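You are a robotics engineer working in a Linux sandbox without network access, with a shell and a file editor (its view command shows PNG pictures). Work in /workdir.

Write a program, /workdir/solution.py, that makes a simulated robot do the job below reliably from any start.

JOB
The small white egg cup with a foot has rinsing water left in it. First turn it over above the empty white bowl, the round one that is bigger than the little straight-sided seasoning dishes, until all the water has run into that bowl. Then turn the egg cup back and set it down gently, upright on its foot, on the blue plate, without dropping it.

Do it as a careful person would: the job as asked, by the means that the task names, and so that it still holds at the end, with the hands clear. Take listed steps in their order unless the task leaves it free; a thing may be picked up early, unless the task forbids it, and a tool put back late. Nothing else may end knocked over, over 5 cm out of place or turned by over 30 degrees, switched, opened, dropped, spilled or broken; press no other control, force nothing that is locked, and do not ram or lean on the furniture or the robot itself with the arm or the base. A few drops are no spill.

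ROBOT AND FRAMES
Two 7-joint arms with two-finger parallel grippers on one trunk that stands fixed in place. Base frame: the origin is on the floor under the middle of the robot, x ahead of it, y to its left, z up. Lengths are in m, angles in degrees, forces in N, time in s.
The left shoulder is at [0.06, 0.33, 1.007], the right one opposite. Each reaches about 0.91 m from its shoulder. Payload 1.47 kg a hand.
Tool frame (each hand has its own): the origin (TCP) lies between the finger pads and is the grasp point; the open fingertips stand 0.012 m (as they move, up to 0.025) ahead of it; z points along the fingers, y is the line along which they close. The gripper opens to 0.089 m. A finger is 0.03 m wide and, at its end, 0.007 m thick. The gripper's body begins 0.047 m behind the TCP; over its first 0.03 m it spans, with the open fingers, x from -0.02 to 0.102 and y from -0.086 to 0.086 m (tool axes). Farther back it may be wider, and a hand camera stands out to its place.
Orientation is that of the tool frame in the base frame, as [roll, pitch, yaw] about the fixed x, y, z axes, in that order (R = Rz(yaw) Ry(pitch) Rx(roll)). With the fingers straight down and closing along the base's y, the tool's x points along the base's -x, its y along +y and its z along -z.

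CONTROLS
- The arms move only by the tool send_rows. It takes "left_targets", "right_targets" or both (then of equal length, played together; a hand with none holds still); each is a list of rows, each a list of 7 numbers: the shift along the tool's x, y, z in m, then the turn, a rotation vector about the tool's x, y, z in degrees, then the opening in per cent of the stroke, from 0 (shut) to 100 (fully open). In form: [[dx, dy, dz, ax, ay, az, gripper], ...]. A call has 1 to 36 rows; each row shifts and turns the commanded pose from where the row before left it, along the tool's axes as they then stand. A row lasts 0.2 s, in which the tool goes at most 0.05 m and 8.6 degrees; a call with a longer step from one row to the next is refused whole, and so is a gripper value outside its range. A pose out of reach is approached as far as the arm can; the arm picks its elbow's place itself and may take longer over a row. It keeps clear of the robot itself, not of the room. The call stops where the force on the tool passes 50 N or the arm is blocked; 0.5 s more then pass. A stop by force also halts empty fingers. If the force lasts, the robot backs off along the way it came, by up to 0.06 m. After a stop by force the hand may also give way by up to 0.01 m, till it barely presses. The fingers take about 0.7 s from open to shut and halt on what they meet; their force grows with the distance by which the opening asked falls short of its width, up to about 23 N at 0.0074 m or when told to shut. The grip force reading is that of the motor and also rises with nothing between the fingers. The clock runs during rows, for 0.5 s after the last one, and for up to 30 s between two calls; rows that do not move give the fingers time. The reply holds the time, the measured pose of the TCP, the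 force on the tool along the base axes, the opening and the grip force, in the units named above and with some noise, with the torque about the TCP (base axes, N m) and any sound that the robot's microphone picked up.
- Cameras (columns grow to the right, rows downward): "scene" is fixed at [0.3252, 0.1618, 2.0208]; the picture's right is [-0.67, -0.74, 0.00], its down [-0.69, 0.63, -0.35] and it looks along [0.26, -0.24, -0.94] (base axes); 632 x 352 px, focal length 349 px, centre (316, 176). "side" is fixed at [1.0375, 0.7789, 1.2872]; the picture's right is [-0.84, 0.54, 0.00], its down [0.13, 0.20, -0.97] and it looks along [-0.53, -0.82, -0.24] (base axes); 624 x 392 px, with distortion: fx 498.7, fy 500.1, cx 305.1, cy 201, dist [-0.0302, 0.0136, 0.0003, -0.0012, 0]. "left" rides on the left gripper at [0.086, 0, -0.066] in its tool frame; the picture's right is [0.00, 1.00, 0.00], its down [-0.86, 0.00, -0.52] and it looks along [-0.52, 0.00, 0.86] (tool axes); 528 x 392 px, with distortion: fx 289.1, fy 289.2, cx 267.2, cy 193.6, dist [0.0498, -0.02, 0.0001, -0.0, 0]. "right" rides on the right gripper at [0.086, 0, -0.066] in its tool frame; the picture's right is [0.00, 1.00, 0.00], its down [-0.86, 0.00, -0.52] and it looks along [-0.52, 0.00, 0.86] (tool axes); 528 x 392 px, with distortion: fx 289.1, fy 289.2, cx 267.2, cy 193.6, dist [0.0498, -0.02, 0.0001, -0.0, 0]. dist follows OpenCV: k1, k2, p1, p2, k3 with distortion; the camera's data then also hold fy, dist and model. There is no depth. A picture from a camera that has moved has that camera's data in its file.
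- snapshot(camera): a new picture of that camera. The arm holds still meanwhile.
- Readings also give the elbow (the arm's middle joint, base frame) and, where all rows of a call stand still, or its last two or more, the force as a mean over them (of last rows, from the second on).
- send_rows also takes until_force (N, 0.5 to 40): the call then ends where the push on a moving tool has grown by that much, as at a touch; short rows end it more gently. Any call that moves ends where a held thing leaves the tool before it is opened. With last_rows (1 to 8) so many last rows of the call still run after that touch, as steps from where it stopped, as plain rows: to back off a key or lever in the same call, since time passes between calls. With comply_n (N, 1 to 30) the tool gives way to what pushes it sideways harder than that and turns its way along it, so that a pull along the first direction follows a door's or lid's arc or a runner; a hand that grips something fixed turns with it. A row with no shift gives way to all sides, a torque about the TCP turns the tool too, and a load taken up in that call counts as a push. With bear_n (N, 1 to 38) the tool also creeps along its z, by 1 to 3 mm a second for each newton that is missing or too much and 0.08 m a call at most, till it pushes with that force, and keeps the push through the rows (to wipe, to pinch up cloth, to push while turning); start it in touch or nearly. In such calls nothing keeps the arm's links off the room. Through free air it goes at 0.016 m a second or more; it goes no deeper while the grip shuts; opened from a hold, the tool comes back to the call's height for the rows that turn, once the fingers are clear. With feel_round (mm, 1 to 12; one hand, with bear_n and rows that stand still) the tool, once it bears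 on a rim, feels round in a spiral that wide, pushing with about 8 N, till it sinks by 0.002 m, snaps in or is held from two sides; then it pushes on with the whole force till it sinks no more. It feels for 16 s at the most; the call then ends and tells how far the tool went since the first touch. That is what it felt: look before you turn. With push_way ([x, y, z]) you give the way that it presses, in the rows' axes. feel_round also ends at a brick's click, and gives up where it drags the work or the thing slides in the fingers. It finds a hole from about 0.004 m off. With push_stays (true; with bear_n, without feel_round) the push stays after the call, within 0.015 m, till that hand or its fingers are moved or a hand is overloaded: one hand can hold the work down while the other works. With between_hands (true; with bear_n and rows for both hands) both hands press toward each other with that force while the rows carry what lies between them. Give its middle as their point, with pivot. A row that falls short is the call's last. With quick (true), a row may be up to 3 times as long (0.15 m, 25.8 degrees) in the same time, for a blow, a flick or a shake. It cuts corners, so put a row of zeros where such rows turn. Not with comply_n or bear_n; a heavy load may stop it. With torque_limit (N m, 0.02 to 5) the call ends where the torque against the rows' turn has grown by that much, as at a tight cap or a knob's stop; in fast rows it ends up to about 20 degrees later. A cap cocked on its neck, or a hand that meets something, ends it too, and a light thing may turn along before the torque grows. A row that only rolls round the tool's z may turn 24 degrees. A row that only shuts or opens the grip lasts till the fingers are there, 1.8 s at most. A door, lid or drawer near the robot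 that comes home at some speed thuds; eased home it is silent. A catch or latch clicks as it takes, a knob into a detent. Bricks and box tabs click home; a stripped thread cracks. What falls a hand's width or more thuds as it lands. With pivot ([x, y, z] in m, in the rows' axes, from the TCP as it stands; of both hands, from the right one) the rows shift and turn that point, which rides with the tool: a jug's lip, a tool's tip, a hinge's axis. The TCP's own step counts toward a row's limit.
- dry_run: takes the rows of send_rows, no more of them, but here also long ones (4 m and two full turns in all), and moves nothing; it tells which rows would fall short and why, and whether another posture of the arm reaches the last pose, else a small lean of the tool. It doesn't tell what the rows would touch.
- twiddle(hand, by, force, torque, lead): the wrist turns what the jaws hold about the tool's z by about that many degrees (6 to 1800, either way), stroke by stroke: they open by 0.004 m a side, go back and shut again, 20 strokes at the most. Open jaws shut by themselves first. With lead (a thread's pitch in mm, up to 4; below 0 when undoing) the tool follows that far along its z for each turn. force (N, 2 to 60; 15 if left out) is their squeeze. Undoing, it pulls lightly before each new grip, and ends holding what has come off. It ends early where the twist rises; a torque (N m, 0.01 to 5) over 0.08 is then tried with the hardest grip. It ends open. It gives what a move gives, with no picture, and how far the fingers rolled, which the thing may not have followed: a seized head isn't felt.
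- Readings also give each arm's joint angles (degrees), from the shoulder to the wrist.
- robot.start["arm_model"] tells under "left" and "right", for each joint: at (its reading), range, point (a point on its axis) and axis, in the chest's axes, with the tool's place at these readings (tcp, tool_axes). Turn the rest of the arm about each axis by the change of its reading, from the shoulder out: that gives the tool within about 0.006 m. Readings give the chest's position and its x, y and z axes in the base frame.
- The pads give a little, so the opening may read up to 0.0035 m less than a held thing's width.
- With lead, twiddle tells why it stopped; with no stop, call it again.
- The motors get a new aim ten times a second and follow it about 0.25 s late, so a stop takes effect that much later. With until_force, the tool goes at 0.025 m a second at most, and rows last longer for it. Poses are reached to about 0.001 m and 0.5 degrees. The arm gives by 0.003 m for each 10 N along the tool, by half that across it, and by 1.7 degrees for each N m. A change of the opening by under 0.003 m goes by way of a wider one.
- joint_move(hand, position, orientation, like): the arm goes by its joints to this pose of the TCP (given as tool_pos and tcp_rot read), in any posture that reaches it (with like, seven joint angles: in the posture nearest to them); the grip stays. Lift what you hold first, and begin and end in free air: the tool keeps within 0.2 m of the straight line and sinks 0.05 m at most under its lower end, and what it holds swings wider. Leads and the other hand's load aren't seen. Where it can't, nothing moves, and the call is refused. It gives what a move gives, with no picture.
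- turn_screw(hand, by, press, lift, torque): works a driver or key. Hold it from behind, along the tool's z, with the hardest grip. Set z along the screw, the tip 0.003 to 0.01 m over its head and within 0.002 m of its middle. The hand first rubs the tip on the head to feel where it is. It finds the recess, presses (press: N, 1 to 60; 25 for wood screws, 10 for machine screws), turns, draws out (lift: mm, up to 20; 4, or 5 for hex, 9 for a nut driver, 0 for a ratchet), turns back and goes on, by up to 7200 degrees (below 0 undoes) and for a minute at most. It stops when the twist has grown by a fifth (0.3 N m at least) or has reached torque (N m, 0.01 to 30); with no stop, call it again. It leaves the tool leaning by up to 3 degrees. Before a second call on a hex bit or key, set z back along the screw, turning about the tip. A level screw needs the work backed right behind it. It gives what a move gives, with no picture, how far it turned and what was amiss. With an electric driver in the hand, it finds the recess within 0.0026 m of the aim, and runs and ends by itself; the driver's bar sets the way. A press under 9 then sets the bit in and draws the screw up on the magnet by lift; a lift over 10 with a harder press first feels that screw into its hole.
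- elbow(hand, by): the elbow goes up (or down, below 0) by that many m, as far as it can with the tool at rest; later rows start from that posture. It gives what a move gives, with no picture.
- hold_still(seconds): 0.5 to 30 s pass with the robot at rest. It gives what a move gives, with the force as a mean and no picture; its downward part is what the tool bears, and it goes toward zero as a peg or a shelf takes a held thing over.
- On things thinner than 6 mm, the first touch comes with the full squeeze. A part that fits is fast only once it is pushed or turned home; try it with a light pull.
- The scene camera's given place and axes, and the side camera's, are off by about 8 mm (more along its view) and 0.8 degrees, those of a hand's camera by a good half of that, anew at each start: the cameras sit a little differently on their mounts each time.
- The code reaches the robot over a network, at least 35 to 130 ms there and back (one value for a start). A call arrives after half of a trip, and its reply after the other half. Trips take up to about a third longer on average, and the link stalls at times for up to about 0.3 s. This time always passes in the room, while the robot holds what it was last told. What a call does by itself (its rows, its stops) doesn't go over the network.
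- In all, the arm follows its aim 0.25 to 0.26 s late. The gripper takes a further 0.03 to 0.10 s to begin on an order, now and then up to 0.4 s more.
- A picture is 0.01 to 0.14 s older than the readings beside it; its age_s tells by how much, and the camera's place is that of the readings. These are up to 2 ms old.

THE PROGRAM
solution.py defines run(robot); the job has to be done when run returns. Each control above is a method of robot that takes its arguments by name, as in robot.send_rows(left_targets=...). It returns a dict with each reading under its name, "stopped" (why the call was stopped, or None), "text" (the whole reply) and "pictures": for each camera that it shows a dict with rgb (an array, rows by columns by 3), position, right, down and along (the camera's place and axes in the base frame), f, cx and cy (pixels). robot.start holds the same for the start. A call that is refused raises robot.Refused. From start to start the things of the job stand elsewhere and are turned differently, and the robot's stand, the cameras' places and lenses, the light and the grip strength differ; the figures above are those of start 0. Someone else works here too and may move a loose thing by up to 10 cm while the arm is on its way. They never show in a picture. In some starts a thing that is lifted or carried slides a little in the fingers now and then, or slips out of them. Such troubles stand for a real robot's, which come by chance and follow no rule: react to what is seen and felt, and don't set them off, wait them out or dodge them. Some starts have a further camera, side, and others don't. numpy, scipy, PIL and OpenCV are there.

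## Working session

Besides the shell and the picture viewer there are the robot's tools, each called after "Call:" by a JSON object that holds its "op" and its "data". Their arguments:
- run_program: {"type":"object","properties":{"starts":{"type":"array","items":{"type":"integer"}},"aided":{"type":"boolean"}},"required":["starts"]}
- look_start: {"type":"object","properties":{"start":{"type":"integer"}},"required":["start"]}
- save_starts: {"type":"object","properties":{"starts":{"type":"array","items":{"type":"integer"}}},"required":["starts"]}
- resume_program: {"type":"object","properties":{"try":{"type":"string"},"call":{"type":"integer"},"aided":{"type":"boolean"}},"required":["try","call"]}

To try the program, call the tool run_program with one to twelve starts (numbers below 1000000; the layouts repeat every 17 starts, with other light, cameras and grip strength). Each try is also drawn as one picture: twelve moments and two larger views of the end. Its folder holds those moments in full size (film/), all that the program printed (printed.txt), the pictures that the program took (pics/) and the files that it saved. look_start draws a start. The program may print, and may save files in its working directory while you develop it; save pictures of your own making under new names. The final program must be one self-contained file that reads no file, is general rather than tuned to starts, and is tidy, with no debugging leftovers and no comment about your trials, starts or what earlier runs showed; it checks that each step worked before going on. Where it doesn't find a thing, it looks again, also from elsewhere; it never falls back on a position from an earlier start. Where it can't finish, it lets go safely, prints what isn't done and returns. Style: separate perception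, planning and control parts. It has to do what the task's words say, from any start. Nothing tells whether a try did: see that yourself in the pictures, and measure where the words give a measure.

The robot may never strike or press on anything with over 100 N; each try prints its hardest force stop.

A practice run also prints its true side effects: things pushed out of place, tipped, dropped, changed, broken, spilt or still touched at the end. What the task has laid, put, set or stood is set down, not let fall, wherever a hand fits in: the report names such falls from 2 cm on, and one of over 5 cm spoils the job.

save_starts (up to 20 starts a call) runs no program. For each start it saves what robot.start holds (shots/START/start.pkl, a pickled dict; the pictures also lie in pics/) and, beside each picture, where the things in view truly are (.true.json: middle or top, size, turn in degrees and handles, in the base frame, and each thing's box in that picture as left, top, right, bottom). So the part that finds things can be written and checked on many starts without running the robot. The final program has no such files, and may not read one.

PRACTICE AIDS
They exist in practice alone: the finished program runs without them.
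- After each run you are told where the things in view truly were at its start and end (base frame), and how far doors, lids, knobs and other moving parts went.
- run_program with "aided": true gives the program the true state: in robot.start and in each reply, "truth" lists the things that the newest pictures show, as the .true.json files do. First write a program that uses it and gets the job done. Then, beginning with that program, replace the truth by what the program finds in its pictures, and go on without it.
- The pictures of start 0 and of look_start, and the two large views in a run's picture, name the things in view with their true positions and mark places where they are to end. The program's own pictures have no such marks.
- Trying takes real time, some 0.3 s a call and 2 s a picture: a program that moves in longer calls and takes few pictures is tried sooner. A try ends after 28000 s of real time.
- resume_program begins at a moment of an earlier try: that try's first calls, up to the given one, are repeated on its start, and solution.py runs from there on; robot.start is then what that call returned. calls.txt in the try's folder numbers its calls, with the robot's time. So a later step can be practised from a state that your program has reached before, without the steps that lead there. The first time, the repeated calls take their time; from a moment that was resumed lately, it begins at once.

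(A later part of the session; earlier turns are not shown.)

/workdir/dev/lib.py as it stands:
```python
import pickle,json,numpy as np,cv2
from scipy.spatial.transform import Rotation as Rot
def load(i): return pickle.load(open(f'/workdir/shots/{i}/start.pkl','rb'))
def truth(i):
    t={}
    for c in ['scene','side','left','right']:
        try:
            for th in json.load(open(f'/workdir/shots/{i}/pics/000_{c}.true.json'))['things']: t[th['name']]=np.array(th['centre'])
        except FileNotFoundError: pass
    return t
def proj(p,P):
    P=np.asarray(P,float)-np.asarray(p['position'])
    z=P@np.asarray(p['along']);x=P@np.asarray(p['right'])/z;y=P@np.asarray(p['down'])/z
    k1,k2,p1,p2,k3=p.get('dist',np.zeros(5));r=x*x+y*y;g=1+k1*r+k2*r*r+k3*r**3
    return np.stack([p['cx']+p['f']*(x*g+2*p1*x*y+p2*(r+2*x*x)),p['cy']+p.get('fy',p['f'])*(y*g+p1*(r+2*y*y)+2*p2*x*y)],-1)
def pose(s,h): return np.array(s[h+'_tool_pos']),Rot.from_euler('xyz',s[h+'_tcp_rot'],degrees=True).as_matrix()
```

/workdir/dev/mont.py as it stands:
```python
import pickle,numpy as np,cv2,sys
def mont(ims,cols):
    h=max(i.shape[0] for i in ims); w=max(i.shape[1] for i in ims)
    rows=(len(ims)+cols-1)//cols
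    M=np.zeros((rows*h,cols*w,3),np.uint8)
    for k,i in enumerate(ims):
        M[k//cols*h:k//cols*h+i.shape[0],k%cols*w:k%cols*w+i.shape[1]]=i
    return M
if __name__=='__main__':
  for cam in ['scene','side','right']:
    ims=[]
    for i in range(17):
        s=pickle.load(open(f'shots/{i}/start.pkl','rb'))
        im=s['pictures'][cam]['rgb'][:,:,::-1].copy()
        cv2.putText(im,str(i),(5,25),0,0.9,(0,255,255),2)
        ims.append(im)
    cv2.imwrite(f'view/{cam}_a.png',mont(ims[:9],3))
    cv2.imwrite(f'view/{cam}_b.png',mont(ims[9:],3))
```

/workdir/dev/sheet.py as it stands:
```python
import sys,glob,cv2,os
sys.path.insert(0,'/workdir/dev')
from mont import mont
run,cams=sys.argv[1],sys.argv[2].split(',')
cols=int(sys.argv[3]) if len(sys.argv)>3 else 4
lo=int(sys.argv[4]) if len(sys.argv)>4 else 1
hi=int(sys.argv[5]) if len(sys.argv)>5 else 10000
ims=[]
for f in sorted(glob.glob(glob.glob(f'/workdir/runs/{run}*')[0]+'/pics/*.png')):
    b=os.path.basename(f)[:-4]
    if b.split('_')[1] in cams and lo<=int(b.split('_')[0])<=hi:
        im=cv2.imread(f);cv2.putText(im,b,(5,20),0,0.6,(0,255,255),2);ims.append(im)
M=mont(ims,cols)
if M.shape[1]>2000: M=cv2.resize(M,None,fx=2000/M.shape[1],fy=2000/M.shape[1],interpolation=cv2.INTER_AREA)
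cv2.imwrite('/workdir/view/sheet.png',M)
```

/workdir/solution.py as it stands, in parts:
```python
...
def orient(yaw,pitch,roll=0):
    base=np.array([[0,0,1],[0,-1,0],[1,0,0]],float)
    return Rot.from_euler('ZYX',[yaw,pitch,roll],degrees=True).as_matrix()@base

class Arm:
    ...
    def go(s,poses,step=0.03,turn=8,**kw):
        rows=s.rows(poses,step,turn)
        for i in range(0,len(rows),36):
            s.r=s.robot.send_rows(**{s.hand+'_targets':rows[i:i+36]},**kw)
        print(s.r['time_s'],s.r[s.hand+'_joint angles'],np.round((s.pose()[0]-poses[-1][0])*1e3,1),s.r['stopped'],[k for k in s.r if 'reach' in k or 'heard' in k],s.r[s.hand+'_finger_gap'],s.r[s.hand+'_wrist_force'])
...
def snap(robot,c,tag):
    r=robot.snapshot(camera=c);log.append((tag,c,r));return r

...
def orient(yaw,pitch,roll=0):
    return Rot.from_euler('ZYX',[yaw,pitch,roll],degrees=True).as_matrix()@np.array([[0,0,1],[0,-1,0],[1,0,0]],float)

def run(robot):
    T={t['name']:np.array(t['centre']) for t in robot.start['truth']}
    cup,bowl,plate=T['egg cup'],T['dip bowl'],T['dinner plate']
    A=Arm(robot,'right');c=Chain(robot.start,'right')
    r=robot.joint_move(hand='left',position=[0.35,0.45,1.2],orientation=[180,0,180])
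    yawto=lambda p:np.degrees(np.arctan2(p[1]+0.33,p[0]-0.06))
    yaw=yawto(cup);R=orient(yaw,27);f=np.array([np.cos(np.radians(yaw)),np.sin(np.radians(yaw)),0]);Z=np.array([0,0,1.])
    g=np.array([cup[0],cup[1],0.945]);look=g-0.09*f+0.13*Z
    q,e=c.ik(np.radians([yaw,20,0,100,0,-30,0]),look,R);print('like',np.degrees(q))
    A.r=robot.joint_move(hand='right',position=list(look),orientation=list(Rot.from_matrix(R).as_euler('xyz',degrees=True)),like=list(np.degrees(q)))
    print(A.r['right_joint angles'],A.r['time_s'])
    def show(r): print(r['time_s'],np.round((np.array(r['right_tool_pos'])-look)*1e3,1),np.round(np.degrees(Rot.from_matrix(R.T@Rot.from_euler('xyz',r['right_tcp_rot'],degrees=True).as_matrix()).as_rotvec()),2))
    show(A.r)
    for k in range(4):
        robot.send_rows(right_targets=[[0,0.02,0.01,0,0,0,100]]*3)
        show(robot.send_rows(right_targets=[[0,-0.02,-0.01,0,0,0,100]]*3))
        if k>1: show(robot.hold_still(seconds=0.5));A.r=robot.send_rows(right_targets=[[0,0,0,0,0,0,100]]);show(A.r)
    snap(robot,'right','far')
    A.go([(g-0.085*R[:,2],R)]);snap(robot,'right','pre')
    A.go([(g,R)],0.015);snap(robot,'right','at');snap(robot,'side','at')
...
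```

Call:
{"op": "run_program", "data": {"starts": [4], "aided": true}}

```text
start 4: the program ran to its end; ended at 80 s after 64 calls; force stops 0; side effects: none; picture: runs/003_start4/film.png
truly, at the start (base frame, m): egg cup middle [0.73, -0.08, 0.931], turned 43.0 degrees; dip bowl middle [0.578, -0.205, 0.927], turned 169.0 degrees; dinner plate middle [0.609, 0.238, 0.912], turned 3.0 degrees
truly, at the end (base frame, m): egg cup middle [0.609, 0.238, 0.937], turned 68.0 degrees; dip bowl middle [0.578, -0.205, 0.927], turned 169.0 degrees; dinner plate middle [0.609, 0.238, 0.912], turned 3.0 degrees; kitchen scale tare button middle [0.834, 0.31, 0.919], slid to -0.0 (shut 0.0, open 0.002); spoon middle [0.89, 0.125, 0.909], turned -2.0 degrees; roasted tomato middle [0.89, 0.002, 0.925], turned -20.0 degrees; tongs middle [0.936, 0.235, 0.915], turned 2.0 degrees; roasted tomato middle [0.892, -0.062, 0.925], turned 35.0 degrees; side plate middle [0.91, -0.03, 0.91], turned -90.0 degrees; kitchen scale middle [0.92, 0.365, 0.909], turned -90.0 degrees
truly, parts that move: top drawer slides from 0 (shut) to 475 (open) mm: 0 at the start, 0 to 0 on the way, 0 at the end; kitchen scale tare button slides from 0 (shut) to 2 (open) mm: -0 at the start, -0 to -0 on the way, -0 at the end
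 [26.6, -10.2, -7.3, 155.4, 11.9, -28.7, -8.9] [ 0.5  0.5 -1.1] None [] 0.0487 [-0.1, -0.1, -0.8]
36.6 [-9.7, -17.3, 29.8, 145.6, 32.4, 3.9, -8.8] [ 0.1 -0.6  0.7] None [] 0.0487 [0.3, -0.3, -0.3]
39.4 [-31.6, -14.7, 47.1, 131.8, 18.0, 29.4, 35.4] [-0.6  0.5 -0.6] None [] 0.0487 [-0.3, -0.1, -1.2]
41.4 [-43.0, -10.5, 58.1, 126.8, 14.1, 32.9, 69.4] [ 0.4 -0.5  0.3] None [] 0.0487 [0.7, 0.7, -1.2]
43.9 [-46.6, -13.0, 61.2, 129.9, 23.0, 24.4, 100.8] [-0.4 -0.   0.5] None [] 0.0487 [-0.3, 0.2, 0.7]
46.3 [-34.2, -12.4, 53.8, 138.3, 46.8, 3.5, 102.1] [-0.6  0.3 -0.6] None [] 0.0487 [-0.9, 0.4, -1.0]
50.0 [80.7, -9.5, -63.0, 153.2, 9.6, -42.3, 142.4] [ 0.8  0.  -0.5] None [] 0.0487 [0.3, 0.3, -1.1]
53.7 [19.2, 16.7, -8.2, 149.1, -1.3, -89.6, 175.1] [-0.1 -1.3 -0.4] None [] 0.0487 [-0.3, 0.1, -0.7]
67.1 [-12.7, -11.9, 25.3, 155.7, -7.9, -28.4, 10.8] [-0.7  0.9  0.2] None [] 0.0487 [0.1, -0.5, -1.3]
71.5 [51.5, 37.8, 1.4, 83.2, 57.8, -7.6, -55.6] [0.5 0.7 0.1] None [] 0.0487 [0.3, 0.4, -2.3]
73.2 [36.5, 44.8, 24.0, 84.4, 50.8, -18.8, -60.8] [-0.5  0.1 -0.2] None [] 0.0487 [-0.4, -0.1, -0.4]
75.9 [32.3, 47.9, 31.1, 83.4, 51.8, -22.0, -66.7] [-0.2 -0.7  3.3] stopped in row 9 (right hand): the force on the tool changed by as much as was asked; the commanded pose now lies on the row's line, as far along as the tool got [] 0.0487 [0.4, 0.8, -0.2]
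time_s: 75.9
left_tool_pos: [0.35, 0.4488, 1.2]
left_tcp_rot: [179.8, 0.2, 179.9]
left_wrist_force: [0.6, 0.2, -0.2]
left_ft_torque: [-0.01, -0.03, -0.01]
left_finger_gap: 0.0888
left_finger_force: 0.0
left_joint angles: [58.8, -45.9, -39.4, 100.0, -30.5, 115.1, -165.1]
left_elbow: [-0.0059, 0.5026, 1.2408]
right_tool_pos: [0.6088, 0.2373, 0.9513]
right_tcp_rot: [-179.9, -62.9, 45.9]
right_wrist_force: [0.4, 0.8, -0.2]
right_ft_torque: [-0.01, -0.01, -0.05]
right_finger_gap: 0.0487
right_finger_force: 27.5
right_joint angles: [32.3, 47.9, 31.1, 83.4, 51.8, -22.0, -66.7]
right_elbow: [0.255, -0.1758, 1.1699]
right joints allow a turn about the tool's z of: [350.0, -350.0]
chest position: [-0.0002, 0.0, 1.0069]
chest axes: [[1.0, 0.0, 0.0], [0.0, 1.0, 0.0], [0.0, 0.0, 1.0]]
stopped in row 9 (right hand): the force on the tool changed by as much as was asked; the commanded pose now lies on the row's line, as far along as the tool got
77.2 [32.4, 47.9, 31.1, 83.4, 51.8, -22.0, -66.7] [ 0.  -0.1 -0.2] None [] 0.0888 [0.7, 0.0, -0.1]
79.3 [14.7, 31.7, 47.3, 110.0, 45.5, -28.3, -57.8] [ 0.3 -0.7 -0.3] None [] 0.0888 [0.4, -0.1, -1.1]
```

```bash
cd /workdir; head -22 runs/003_start4/printed.txt; python3 dev/sheet.py 003 side 4; cp view/sheet.png view/sheet2.png; python3 dev/sheet.py 003 right 5
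```

```text
like [ 2.04451889e+01  3.02200462e+00  1.61860991e-02  1.30071778e+02
 -5.47755901e-02 -1.60939758e+01  4.14438120e-02]
[26.3, 3.0, -6.4, 130.2, -2.4, -16.2, 2.3] 5.9
5.9 [-0.2  0.2  0. ] [ 0.02  0.1  -0.06]
9.1 [-0.5 -0.6  0.6] [ 0.01  0.   -0.11]
11.7 [-0.1  0.8  0.5] [ 0.11  0.   -0.11]
14.8 [-0.3  0.2 -0.3] [ 0.    0.   -0.15]
15.9 [-0.3  0.2 -0.2] [ 0.    0.   -0.15]
16.7 [-0.3  0.2 -0.3] [ 0.    0.   -0.15]
20.6 [0.  0.6 0.1] [ 0.08  0.1  -0.24]
21.7 [ 0.2 -0.8 -0.4] [-0.1   0.   -0.15]
23.3 [-0.5  0.3 -0.3] [ 0.01  0.   -0.11]
24.8 [26.1, 16.5, -6.9, 130.5, -3.5, -30.1, 4.2] [0.1 0.1 0.9] None [] 0.0888 [-0.3, 0.1, 0.5]
26.8 [23.1, 32.6, -4.5, 112.4, -5.1, -27.8, 6.6] [ 0.9 -0.1 -0.3] None [] 0.0888 [-0.5, -1.1, -0.6]
28.5 [24.8, 32.5, -5.8, 112.9, -3.5, -28.4, 5.4] [-0.7  0.   0. ] None [] 0.0487 [-0.2, 0.5, 0.9]
30.6 [23.4, 23.1, -4.4, 111.8, -5.0, -17.9, 5.6] [-0.1 -0.6  0.2] None [] 0.0487 [0.9, -0.5, -1.0]
34.2 [26.6, -10.2, -7.3, 155.4, 11.9, -28.7, -8.9] [ 0.5  0.5 -1.1] None [] 0.0487 [-0.1, -0.1, -0.8]
36.6 [-9.7, -17.3, 29.8, 145.6, 32.4, 3.9, -8.8] [ 0.1 -0.6  0.7] None [] 0.0487 [0.3, -0.3, -0.3]
39.4 [-31.6, -14.7, 47.1, 131.8, 18.0, 29.4, 35.4] [-0.6  0.5 -0.6] None [] 0.0487 [-0.3, -0.1, -1.2]
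41.4 [-43.0, -10.5, 58.1, 126.8, 14.1, 32.9, 69.4] [ 0.4 -0.5  0.3] None [] 0.0487 [0.7, 0.7, -1.2]
43.9 [-46.6, -13.0, 61.2, 129.9, 23.0, 24.4, 100.8] [-0.4 -0.   0.5] None [] 0.0487 [-0.3, 0.2, 0.7]
46.3 [-34.2, -12.4, 53.8, 138.3, 46.8, 3.5, 102.1] [-0.6  0.3 -0.6] None [] 0.0487 [-0.9, 0.4, -1.0]
```

View /workdir/view/sheet.png

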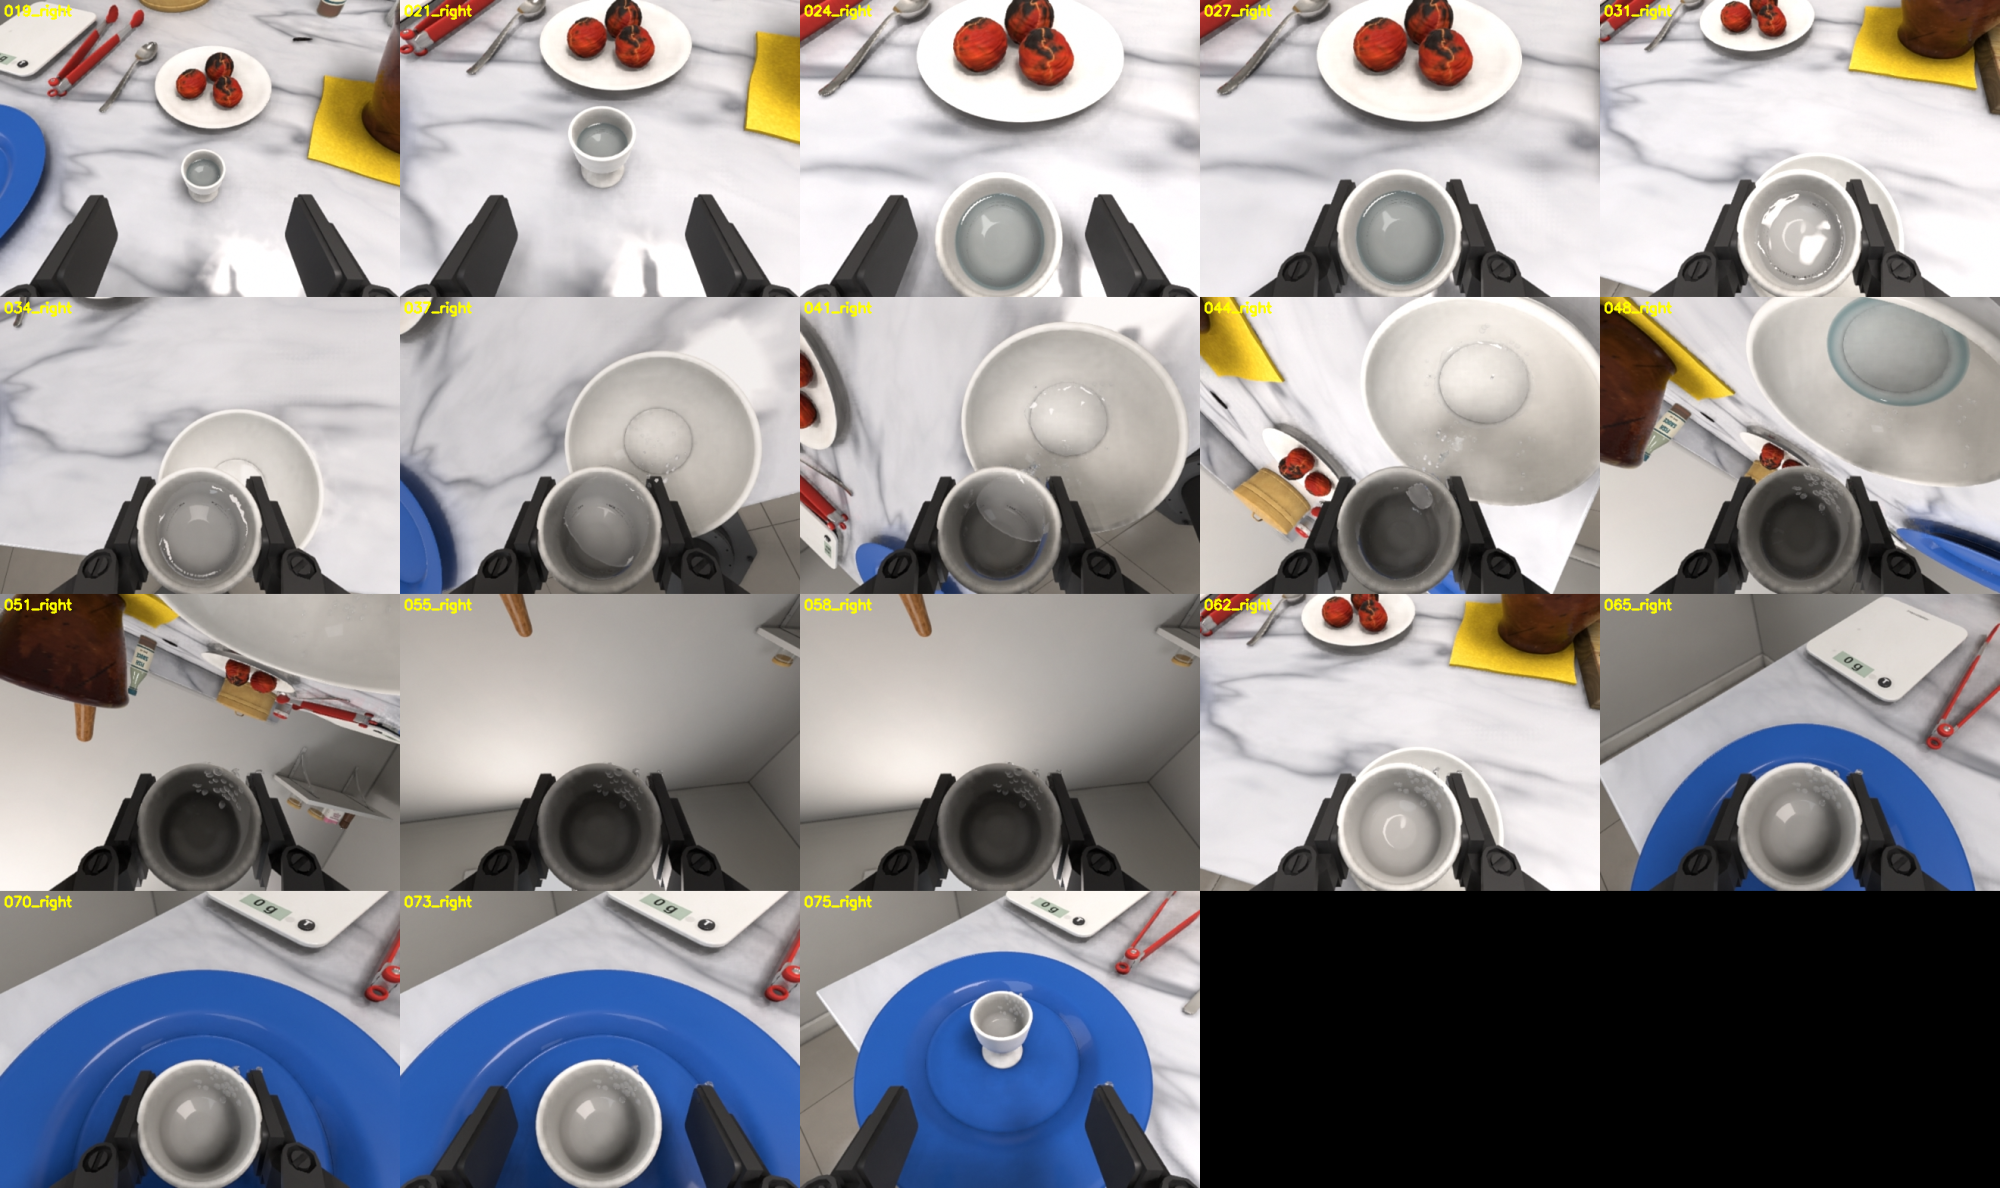

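View /workdir/view/sheet2.png

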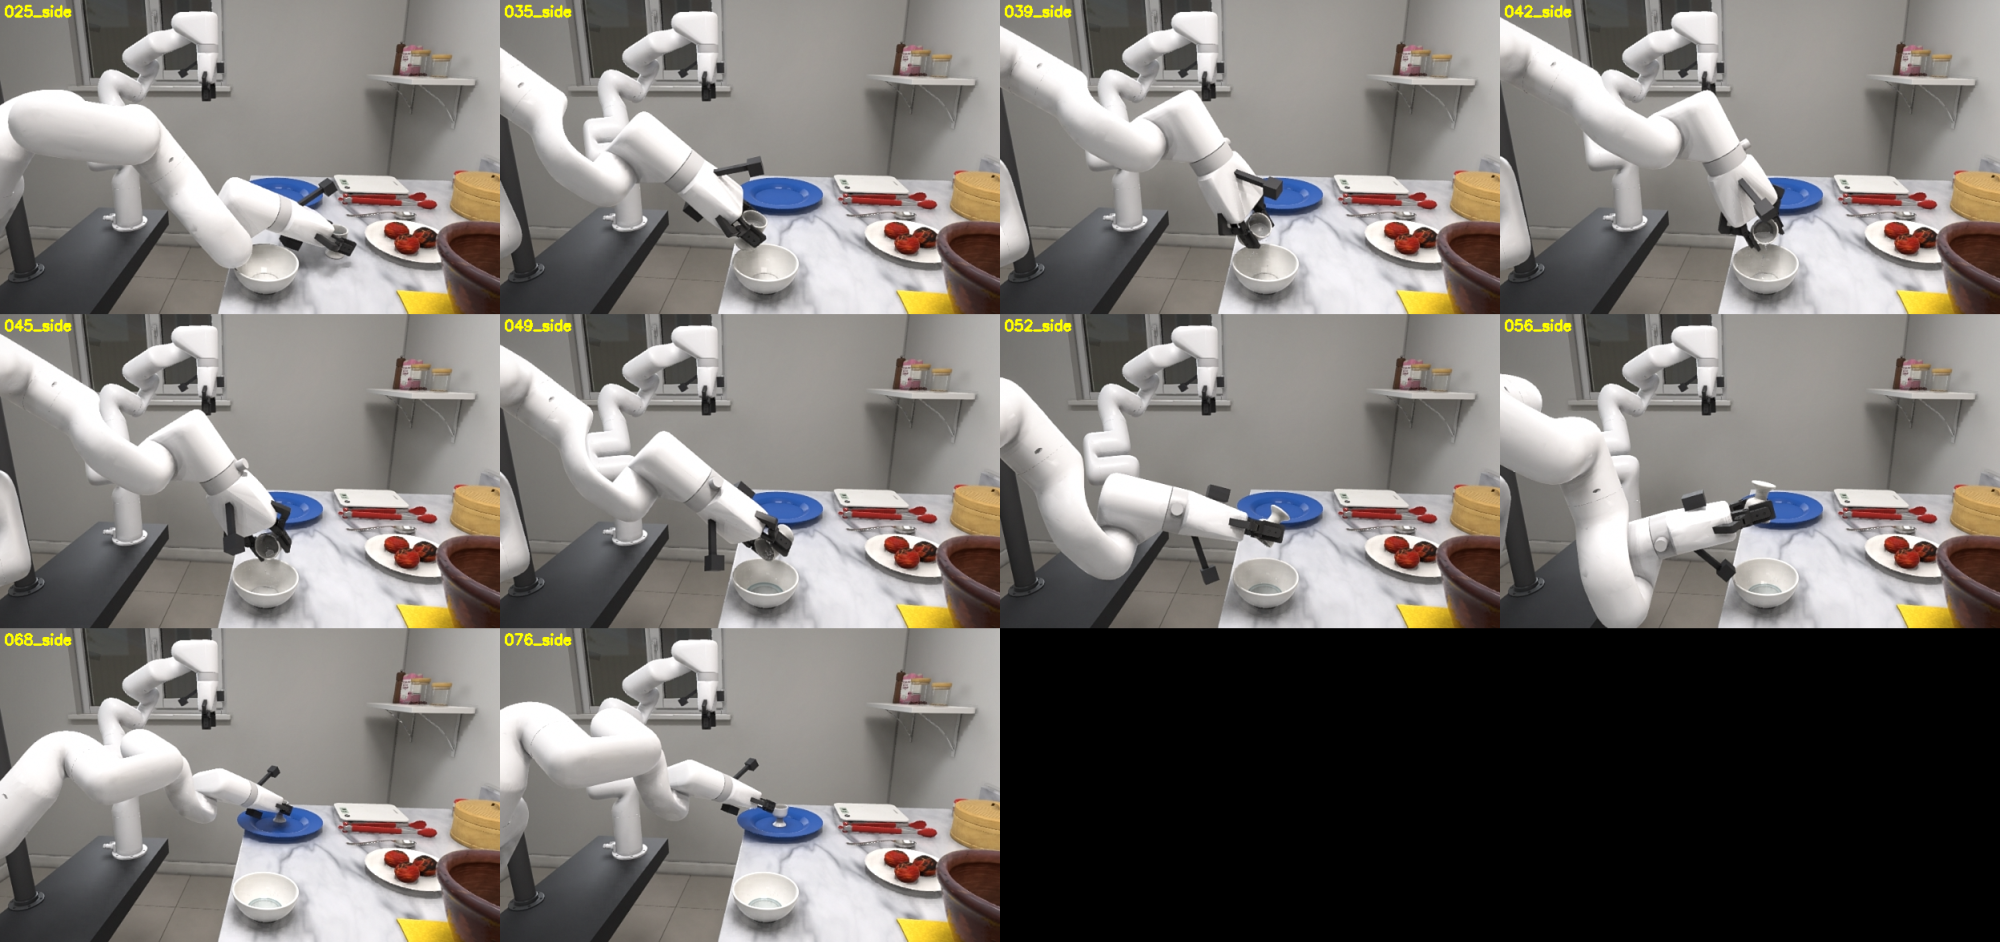

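```bash
cd /workdir; cat runs/003_start4/calls.txt | sed -n 28,52p | tr '\n' ';'; python3 -c "
import cv2,sys
sys.path.insert(0,'dev')
from mont import mont
ims=[]
for r,n in [('003_start4',41),('003_start4',44),('003_start4',48),('003_start4',58),('002_start0',29),('002_start0',33),('002_start0',36),('002_start0',47)]:
    im=cv2.imread(f'runs/{r}/pics/{n:03d}_right.png')[170:390,180:400]
    ims.append(cv2.resize(im,None,fx=2,fy=2,interpolation=cv2.INTER_CUBIC))
cv2.imwrite('view/z.png',mont(ims,4))"
```

```text
28 36.7 s snapshot;29 36.8 s snapshot;30 39.4 s send_rows;31 39.5 s snapshot;32 39.6 s snapshot;33 41.4 s send_rows;34 41.5 s snapshot;35 41.6 s snapshot;36 43.9 s send_rows;37 44.0 s snapshot;38 44.1 s snapshot;39 46.3 s send_rows;40 46.4 s snapshot;41 46.5 s snapshot;42 50.0 s send_rows;43 50.1 s snapshot;44 50.2 s snapshot;45 53.7 s send_rows;46 53.8 s snapshot;47 53.9 s snapshot;48 57.5 s hold_still;49 57.6 s snapshot;50 65.5 s send_rows;51 67.1 s send_rows;52 67.2 s snapshot;
```

View /workdir/view/z.png

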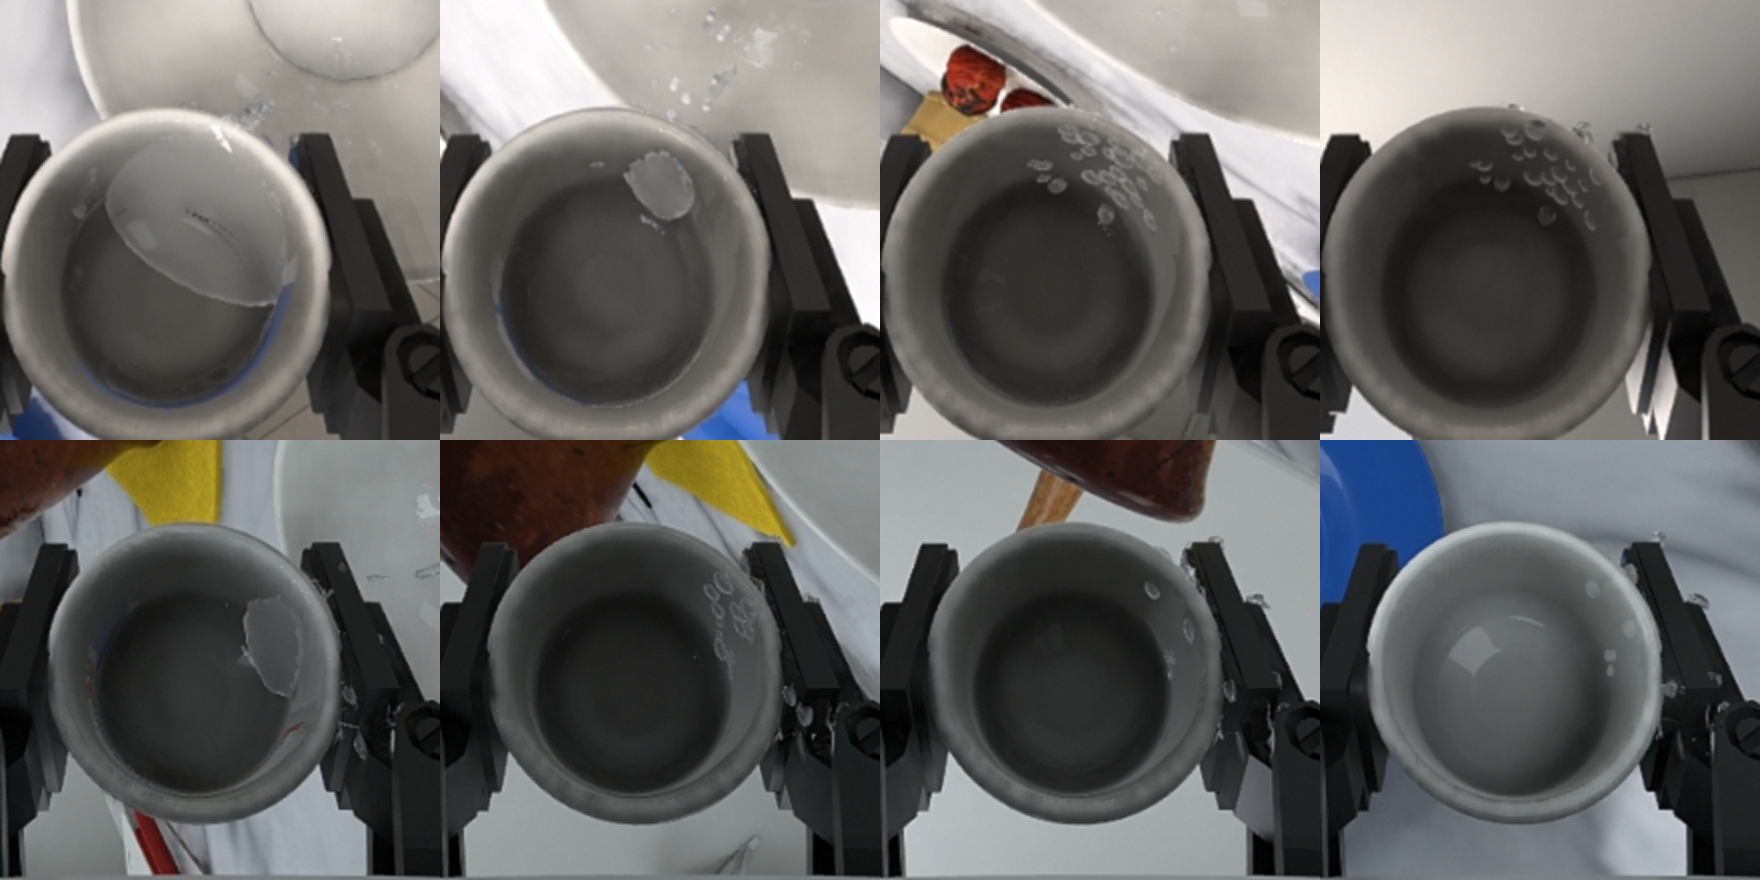

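```bash
cd /workdir; cp solution.py dev/exp2.py; python3 - <<'E'
old=open('dev/exp2.py').read()
head=old[:old.index('def run(robot)')]
open('solution.py','w').write(head+'''
def run(robot):
    r=robot.hold_still(seconds=0.5)
    R=Rot.from_euler('xyz',r['right_tcp_rot'],degrees=True).as_matrix()
    up=R.T@np.array([0,0,1.])
    for amp in [0.02,0.045]:
        robot.send_rows(right_targets=[[*map(float,s*amp*up),0,0,0,0] for s in [1,-1]*4])
        snap(robot,'right','a')
    r=robot.hold_still(seconds=15);snap(robot,'right','a')
    robot.send_rows(right_targets=[[*map(float,s*0.09*up),0,0,0,0] for s in [1,0,-1,0]*2],quick=True)
    snap(robot,'right','a')
''')
E
```

```text
(no output)
```

Call:
{"op": "resume_program", "data": {"try": "003_start4", "call": 48, "aided": true}}

```text
start 4: the program ran to its end; ended at 81 s after 9 calls; force stops 0; side effects: egg cup tipped; egg cup is still touched; picture: runs/004_start4/film.png
truly, at the start (base frame, m): egg cup middle [0.73, -0.08, 0.931], turned 43.0 degrees; dip bowl middle [0.578, -0.205, 0.927], turned 169.0 degrees; dinner plate middle [0.609, 0.238, 0.912], turned 3.0 degrees
truly, at the end (base frame, m): egg cup middle [0.564, -0.217, 1.107], turned -12.0 degrees; dip bowl middle [0.578, -0.205, 0.927], turned 169.0 degrees; dinner plate middle [0.609, 0.238, 0.912], turned 3.0 degrees; clay mortar middle [0.93, -0.33, 0.984], turned -90.0 degrees; roasted tomato middle [0.892, -0.062, 0.925], turned 35.0 degrees; yellow cloth middle [0.917, -0.299, 0.903], its own corners [[0.824, -0.205, 0.903], [0.818, -0.382, 0.903], [1.005, -0.388, 0.906], [1.01, -0.212, 0.903]], 100% lying open; roasted tomato middle [0.89, 0.002, 0.925], turned -20.0 degrees; top drawer middle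 [0.747, -0.45, 0.779], slid to 0.0 (shut 0.0, open 0.475); wooden pestle middle [0.99, -0.303, 1.061], turned -168.0 degrees; side plate middle [0.91, -0.03, 0.91], turned -90.0 degrees
truly, parts that move: top drawer slides from 0 (shut) to 475 (open) mm: 0 at the start, 0 to 0 on the way, 0 at the end; kitchen scale tare button slides from 0 (shut) to 2 (open) mm: -0 at the start, -0 to -0 on the way, -0 at the end
```

```bash
cd /workdir; sed -n 20,28p runs/003_start4/calls.txt | tr '\n' ';'; ls runs/004_start4/pics | grep png | tail -5; python3 - <<'E'
old=open('dev/exp2.py').read()
head=old[:old.index('def run(robot)')]
open('dev/exp3.py','w').write(head+'''
def run(robot):
    A=Arm(robot,'right');A.r=robot.hold_still(seconds=0.5);A.grip=0
    bowl=[0.578,-0.205];yaw=np.degrees(np.arctan2(bowl[1]+0.33,bowl[0]-0.06));a=np.radians(27)
    u=np.array([np.cos(a),0,-np.sin(a)]);far=np.array([np.sin(a),0,np.cos(a)])
    def pour(th,psi=30):
        psi=np.radians(psi);d=np.cos(psi)*far+np.sin(psi)*np.array([0,1,0]);lip=0.017*u+0.025*d
        h=np.interp(th,[0,30,60,110,165],[0.14,0.12,0.09,0.085,0.17]);t=np.radians(th);gv=-np.cos(t)*u+np.sin(t)*d
        Q=orient(yaw,np.degrees(np.arcsin(gv[2])),np.degrees(np.arctan2(gv[1],-gv[0])))
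        return np.array([bowl[0],bowl[1],0.9+h])-Q@lip,Q
    A.go([pour(t) for t in np.arange(3,25,3)])
    VARIANT
    robot.hold_still(seconds=2)
    snap(robot,'right','a')
''')
open('solution.py','w').write(open('dev/exp3.py').read().replace('VARIANT','A.go([pour(t) for t in np.arange(29,166,5)],0.03,8.5)'))
E
```

```text
20 27.0 s snapshot;21 28.5 s send_rows;22 28.6 s snapshot;23 30.6 s send_rows;24 34.2 s send_rows;25 34.3 s snapshot;26 34.5 s snapshot;27 36.6 s send_rows;28 36.7 s snapshot;062_right.png
064_right.png
067_right.png
069_right.png
```

Call:
{"op": "resume_program", "data": {"try": "003_start4", "call": 26, "aided": true}}

```text
start 4: the program ran to its end; ended at 49 s after 5 calls; force stops 0; side effects: egg cup tipped; egg cup is still touched; picture: runs/005_start4/film.png
truly, at the start (base frame, m): egg cup middle [0.73, -0.08, 0.931], turned 43.0 degrees; dip bowl middle [0.578, -0.205, 0.927], turned 169.0 degrees; dinner plate middle [0.609, 0.238, 0.912], turned 3.0 degrees
truly, at the end (base frame, m): egg cup middle [0.567, -0.216, 1.105], turned -12.0 degrees; dip bowl middle [0.578, -0.205, 0.927], turned 169.0 degrees; dinner plate middle [0.609, 0.238, 0.912], turned 3.0 degrees; clay mortar middle [0.93, -0.33, 0.984], turned -90.0 degrees; roasted tomato middle [0.892, -0.062, 0.925], turned 35.0 degrees; yellow cloth middle [0.917, -0.299, 0.903], its own corners [[0.824, -0.205, 0.903], [0.818, -0.382, 0.903], [1.005, -0.388, 0.906], [1.01, -0.212, 0.903]], 100% lying open; roasted tomato middle [0.89, 0.002, 0.925], turned -20.0 degrees; wooden pestle middle [0.99, -0.303, 1.061], turned -168.0 degrees; top drawer middle [0.747, -0.45, 0.779], slid to 0.0 (shut 0.0, open 0.475); side plate middle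 [0.91, -0.03, 0.91], turned -90.0 degrees
truly, parts that move: top drawer slides from 0 (shut) to 475 (open) mm: 0 at the start, 0 to 0 on the way, 0 at the end; kitchen scale tare button slides from 0 (shut) to 2 (open) mm: -0 at the start, -0 to -0 on the way, -0 at the end
37.8 [-15.3, -18.1, 34.1, 143.5, 30.9, 9.6, -3.6] [-0.8 -0.2 -0. ] None [] 0.0487 [-0.3, -0.6, -1.3]
46.6 [-16.8, 18.3, 31.0, 149.6, -2.5, -88.3, 162.9] [-0.3 -0.1  0.4] None [] 0.0487 [-0.1, 0.0, -2.4]
```

```bash
cd /workdir; python3 - <<'E'
open('solution.py','w').write(open('dev/exp3.py').read().replace('VARIANT','A.go([pour(t) for t in np.arange(26,131,1.5)],0.03,8.5);A.go([pour(t) for t in np.arange(135,166,5)],0.03,8.5)'))
E
```

```text
(no output)
```

Call:
{"op": "resume_program", "data": {"try": "003_start4", "call": 26, "aided": true}}

```text
start 4: the program ran to its end; ended at 58 s after 7 calls; force stops 0; side effects: egg cup tipped; egg cup is still touched; picture: runs/006_start4/film.png
truly, at the start (base frame, m): egg cup middle [0.73, -0.08, 0.931], turned 43.0 degrees; dip bowl middle [0.578, -0.205, 0.927], turned 169.0 degrees; dinner plate middle [0.609, 0.238, 0.912], turned 3.0 degrees
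truly, at the end (base frame, m): egg cup middle [0.571, -0.211, 1.094], turned -14.0 degrees; dip bowl middle [0.578, -0.205, 0.927], turned 169.0 degrees; dinner plate middle [0.609, 0.238, 0.912], turned 3.0 degrees; roasted tomato middle [0.892, -0.062, 0.925], turned 35.0 degrees; clay mortar middle [0.93, -0.33, 0.984], turned -90.0 degrees; yellow cloth middle [0.917, -0.299, 0.903], its own corners [[0.824, -0.205, 0.903], [0.818, -0.382, 0.903], [1.005, -0.388, 0.906], [1.01, -0.212, 0.903]], 100% lying open; roasted tomato middle [0.89, 0.002, 0.925], turned -20.0 degrees; wooden pestle middle [0.99, -0.303, 1.061], turned -168.0 degrees; side plate middle [0.91, -0.03, 0.91], turned -90.0 degrees; roasted tomato middle [0.945, -0.03, 0.926], turned -160.0 degrees
37.8 [-15.3, -18.1, 34.1, 143.5, 30.9, 9.6, -3.6] [-0.8 -0.2 -0. ] None [] 0.0487 [-0.3, -0.6, -1.3]
53.0 [-43.9, -25.5, 58.1, 136.7, 153.4, 18.1, 21.6] [-0.5 -0.5  1. ] None [] 0.0487 [0.0, -1.3, -0.8]
54.8 [-54.0, -43.9, 66.0, 150.5, 174.9, 49.8, 31.2] [  2.8   2.8 -11.6] None ['right hand out of reach, approached as far as the arm can'] 0.0487 [-0.7, -0.2, -0.8]
```

```bash
cd /workdir; python3 -c "
import cv2,sys,glob
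sys.path.insert(0,'dev')
from mont import mont
ims=[]
for f in sorted(glob.glob('runs/004*/pics/*right.png'))[-4:]+[sorted(glob.glob(f'runs/00{k}*/pics/*right.png'))[-1] for k in (5,6)]:
    print(f);im=cv2.imread(f)[170:390,180:400]
    ims.append(cv2.resize(im,None,fx=2,fy=2,interpolation=cv2.INTER_CUBIC))
cv2.imwrite('view/z.png',mont(ims,3))"
```

```text
runs/004_start4/pics/062_right.png
runs/004_start4/pics/064_right.png
runs/004_start4/pics/067_right.png
runs/004_start4/pics/069_right.png
runs/005_start4/pics/039_right.png
runs/006_start4/pics/043_right.png
```

View /workdir/view/z.png

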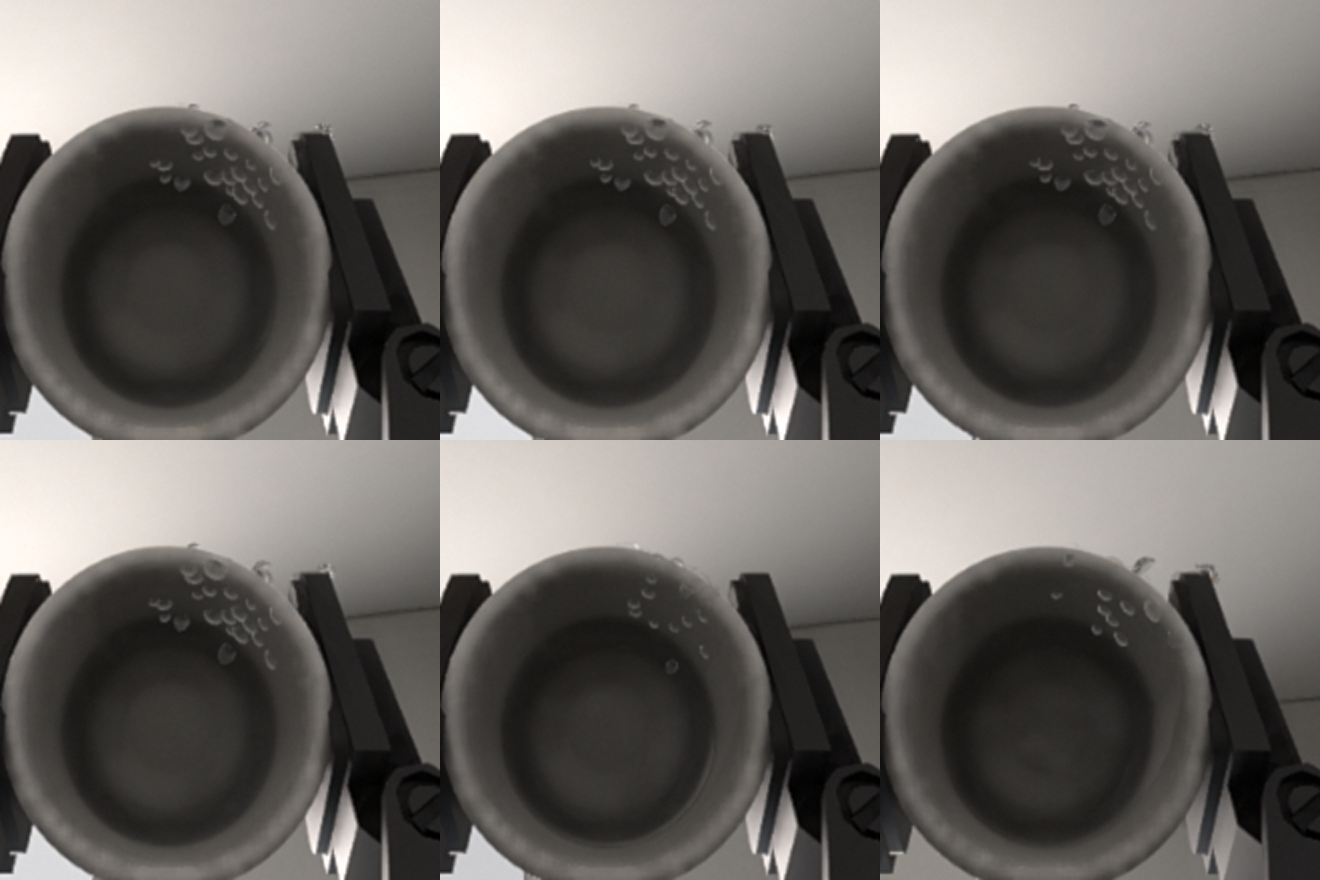

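```bash
cd /workdir; python3 -c "
import sys;sys.path.insert(0,'dev')
from lib import *
from mont import mont
ims=[]
log=pickle.load(open('runs/002_start0/log.pkl','rb'))
p=[r for t,c,r in log if t=='pre' and c=='right'][0]['pictures']['right']
print({k:v for k,v in p.items() if k!='rgb'})
im=(255*(p['rgb'][200:,:,::-1]/255.)**0.5).astype(np.uint8);k=3.5
im=cv2.resize(im,None,fx=k,fy=k,interpolation=cv2.INTER_CUBIC)
Rc=np.array([p['right'],p['down'],p['along']])
T=np.array([[0,1,0],[-0.857,0,-0.516],[-0.516,0,0.857]])
R=Rc.T@T;t=p['position']-R@[0.086,0,-0.066]
for s in (1,-1):
  for x in (-.015,.015):
    for y in (.0445,.0515):
      for z in (0.012,-0.026):
        u=(proj(p,t+R@[x,s*y,z])-[0,200]+.5)*k
        cv2.circle(im,tuple(int(v) for v in u),3,(0,0,255) if z>0 else (0,255,0),-1)
cv2.imwrite('view/z.png',im)
for i in range(17):
    s=load(i)
    for h in ['left','right']:
        p=s['pictures'][h];t,R=pose(s,h)
        if i<6: print(i,h,np.round(R.T@(p['position']-t),4),np.round(R.T@p['along'],3),p['f'],p['cx'],p['cy'],p['rgb'].shape,p.get('model'),s[h+'_finger_gap'])
print({(c,load(i)['pictures'][c].get('model')) for i in range(17) for c in ['left','right','scene','side']})
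"
```

```text
{'position': array([ 0.578 , -0.1109,  1.085 ]), 'right': array([ 0.3912, -0.9203, -0.0065]), 'down': array([-0.7829, -0.3291, -0.528 ]), 'along': array([ 0.4838,  0.2117, -0.8491]), 'f': 289.1, 'cx': 267.2, 'cy': 193.6, 'fy': 289.2, 'dist': array([ 0.0498, -0.02  ,  0.0001, -0.    ,  0.    ]), 'model': 'radial', 'age_s': 0.047}
0 left [ 0.0873 -0.     -0.0663] [-0.516  0.     0.856] 289.1 267.2 193.6 (392, 528, 3) radial 0.0887
0 right [ 0.0861  0.0001 -0.0663] [-0.516  0.     0.857] 289.1 267.2 193.6 (392, 528, 3) radial 0.0886
1 left [ 0.0859 -0.0007 -0.0661] [-0.518 -0.002  0.855] 289.1 267.2 193.6 (392, 528, 3) radial 0.0888
1 right [ 0.0866  0.0006 -0.0663] [-0.519 -0.002  0.855] 289.1 267.2 193.6 (392, 528, 3) radial 0.089
2 left [ 0.0875 -0.0003 -0.0663] [-0.518  0.001  0.856] 289.1 267.2 193.6 (392, 528, 3) radial 0.0887
2 right [ 0.0863 -0.0007 -0.0662] [-0.518  0.001  0.855] 289.1 267.2 193.6 (392, 528, 3) radial 0.0889
3 left [ 0.0859  0.0016 -0.0665] [-0.516 -0.     0.856] 289.1 267.2 193.6 (392, 528, 3) radial 0.0888
3 right [ 0.0869 -0.0004 -0.0663] [-0.516 -0.     0.857] 289.1 267.2 193.6 (392, 528, 3) radial 0.0886
4 left [ 0.0859  0.0013 -0.0663] [-0.517 -0.001  0.856] 289.1 267.2 193.6 (392, 528, 3) radial 0.0888
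4 right [ 0.0871 -0.0002 -0.0664] [-0.518 -0.     0.856] 289.1 267.2 193.6 (392, 528, 3) radial 0.0888
5 left [ 0.0852 -0.0008 -0.0663] [-0.516 -0.001  0.857] 289.1 267.2 193.6 (392, 528, 3) radial 0.0889
5 right [ 0.0866  0.0005 -0.0663] [-0.516 -0.     0.857] 289.1 267.2 193.6 (392, 528, 3) radial 0.0888
{('right', 'radial'), ('scene', None), ('side', 'radial'), ('left', 'radial')}
```

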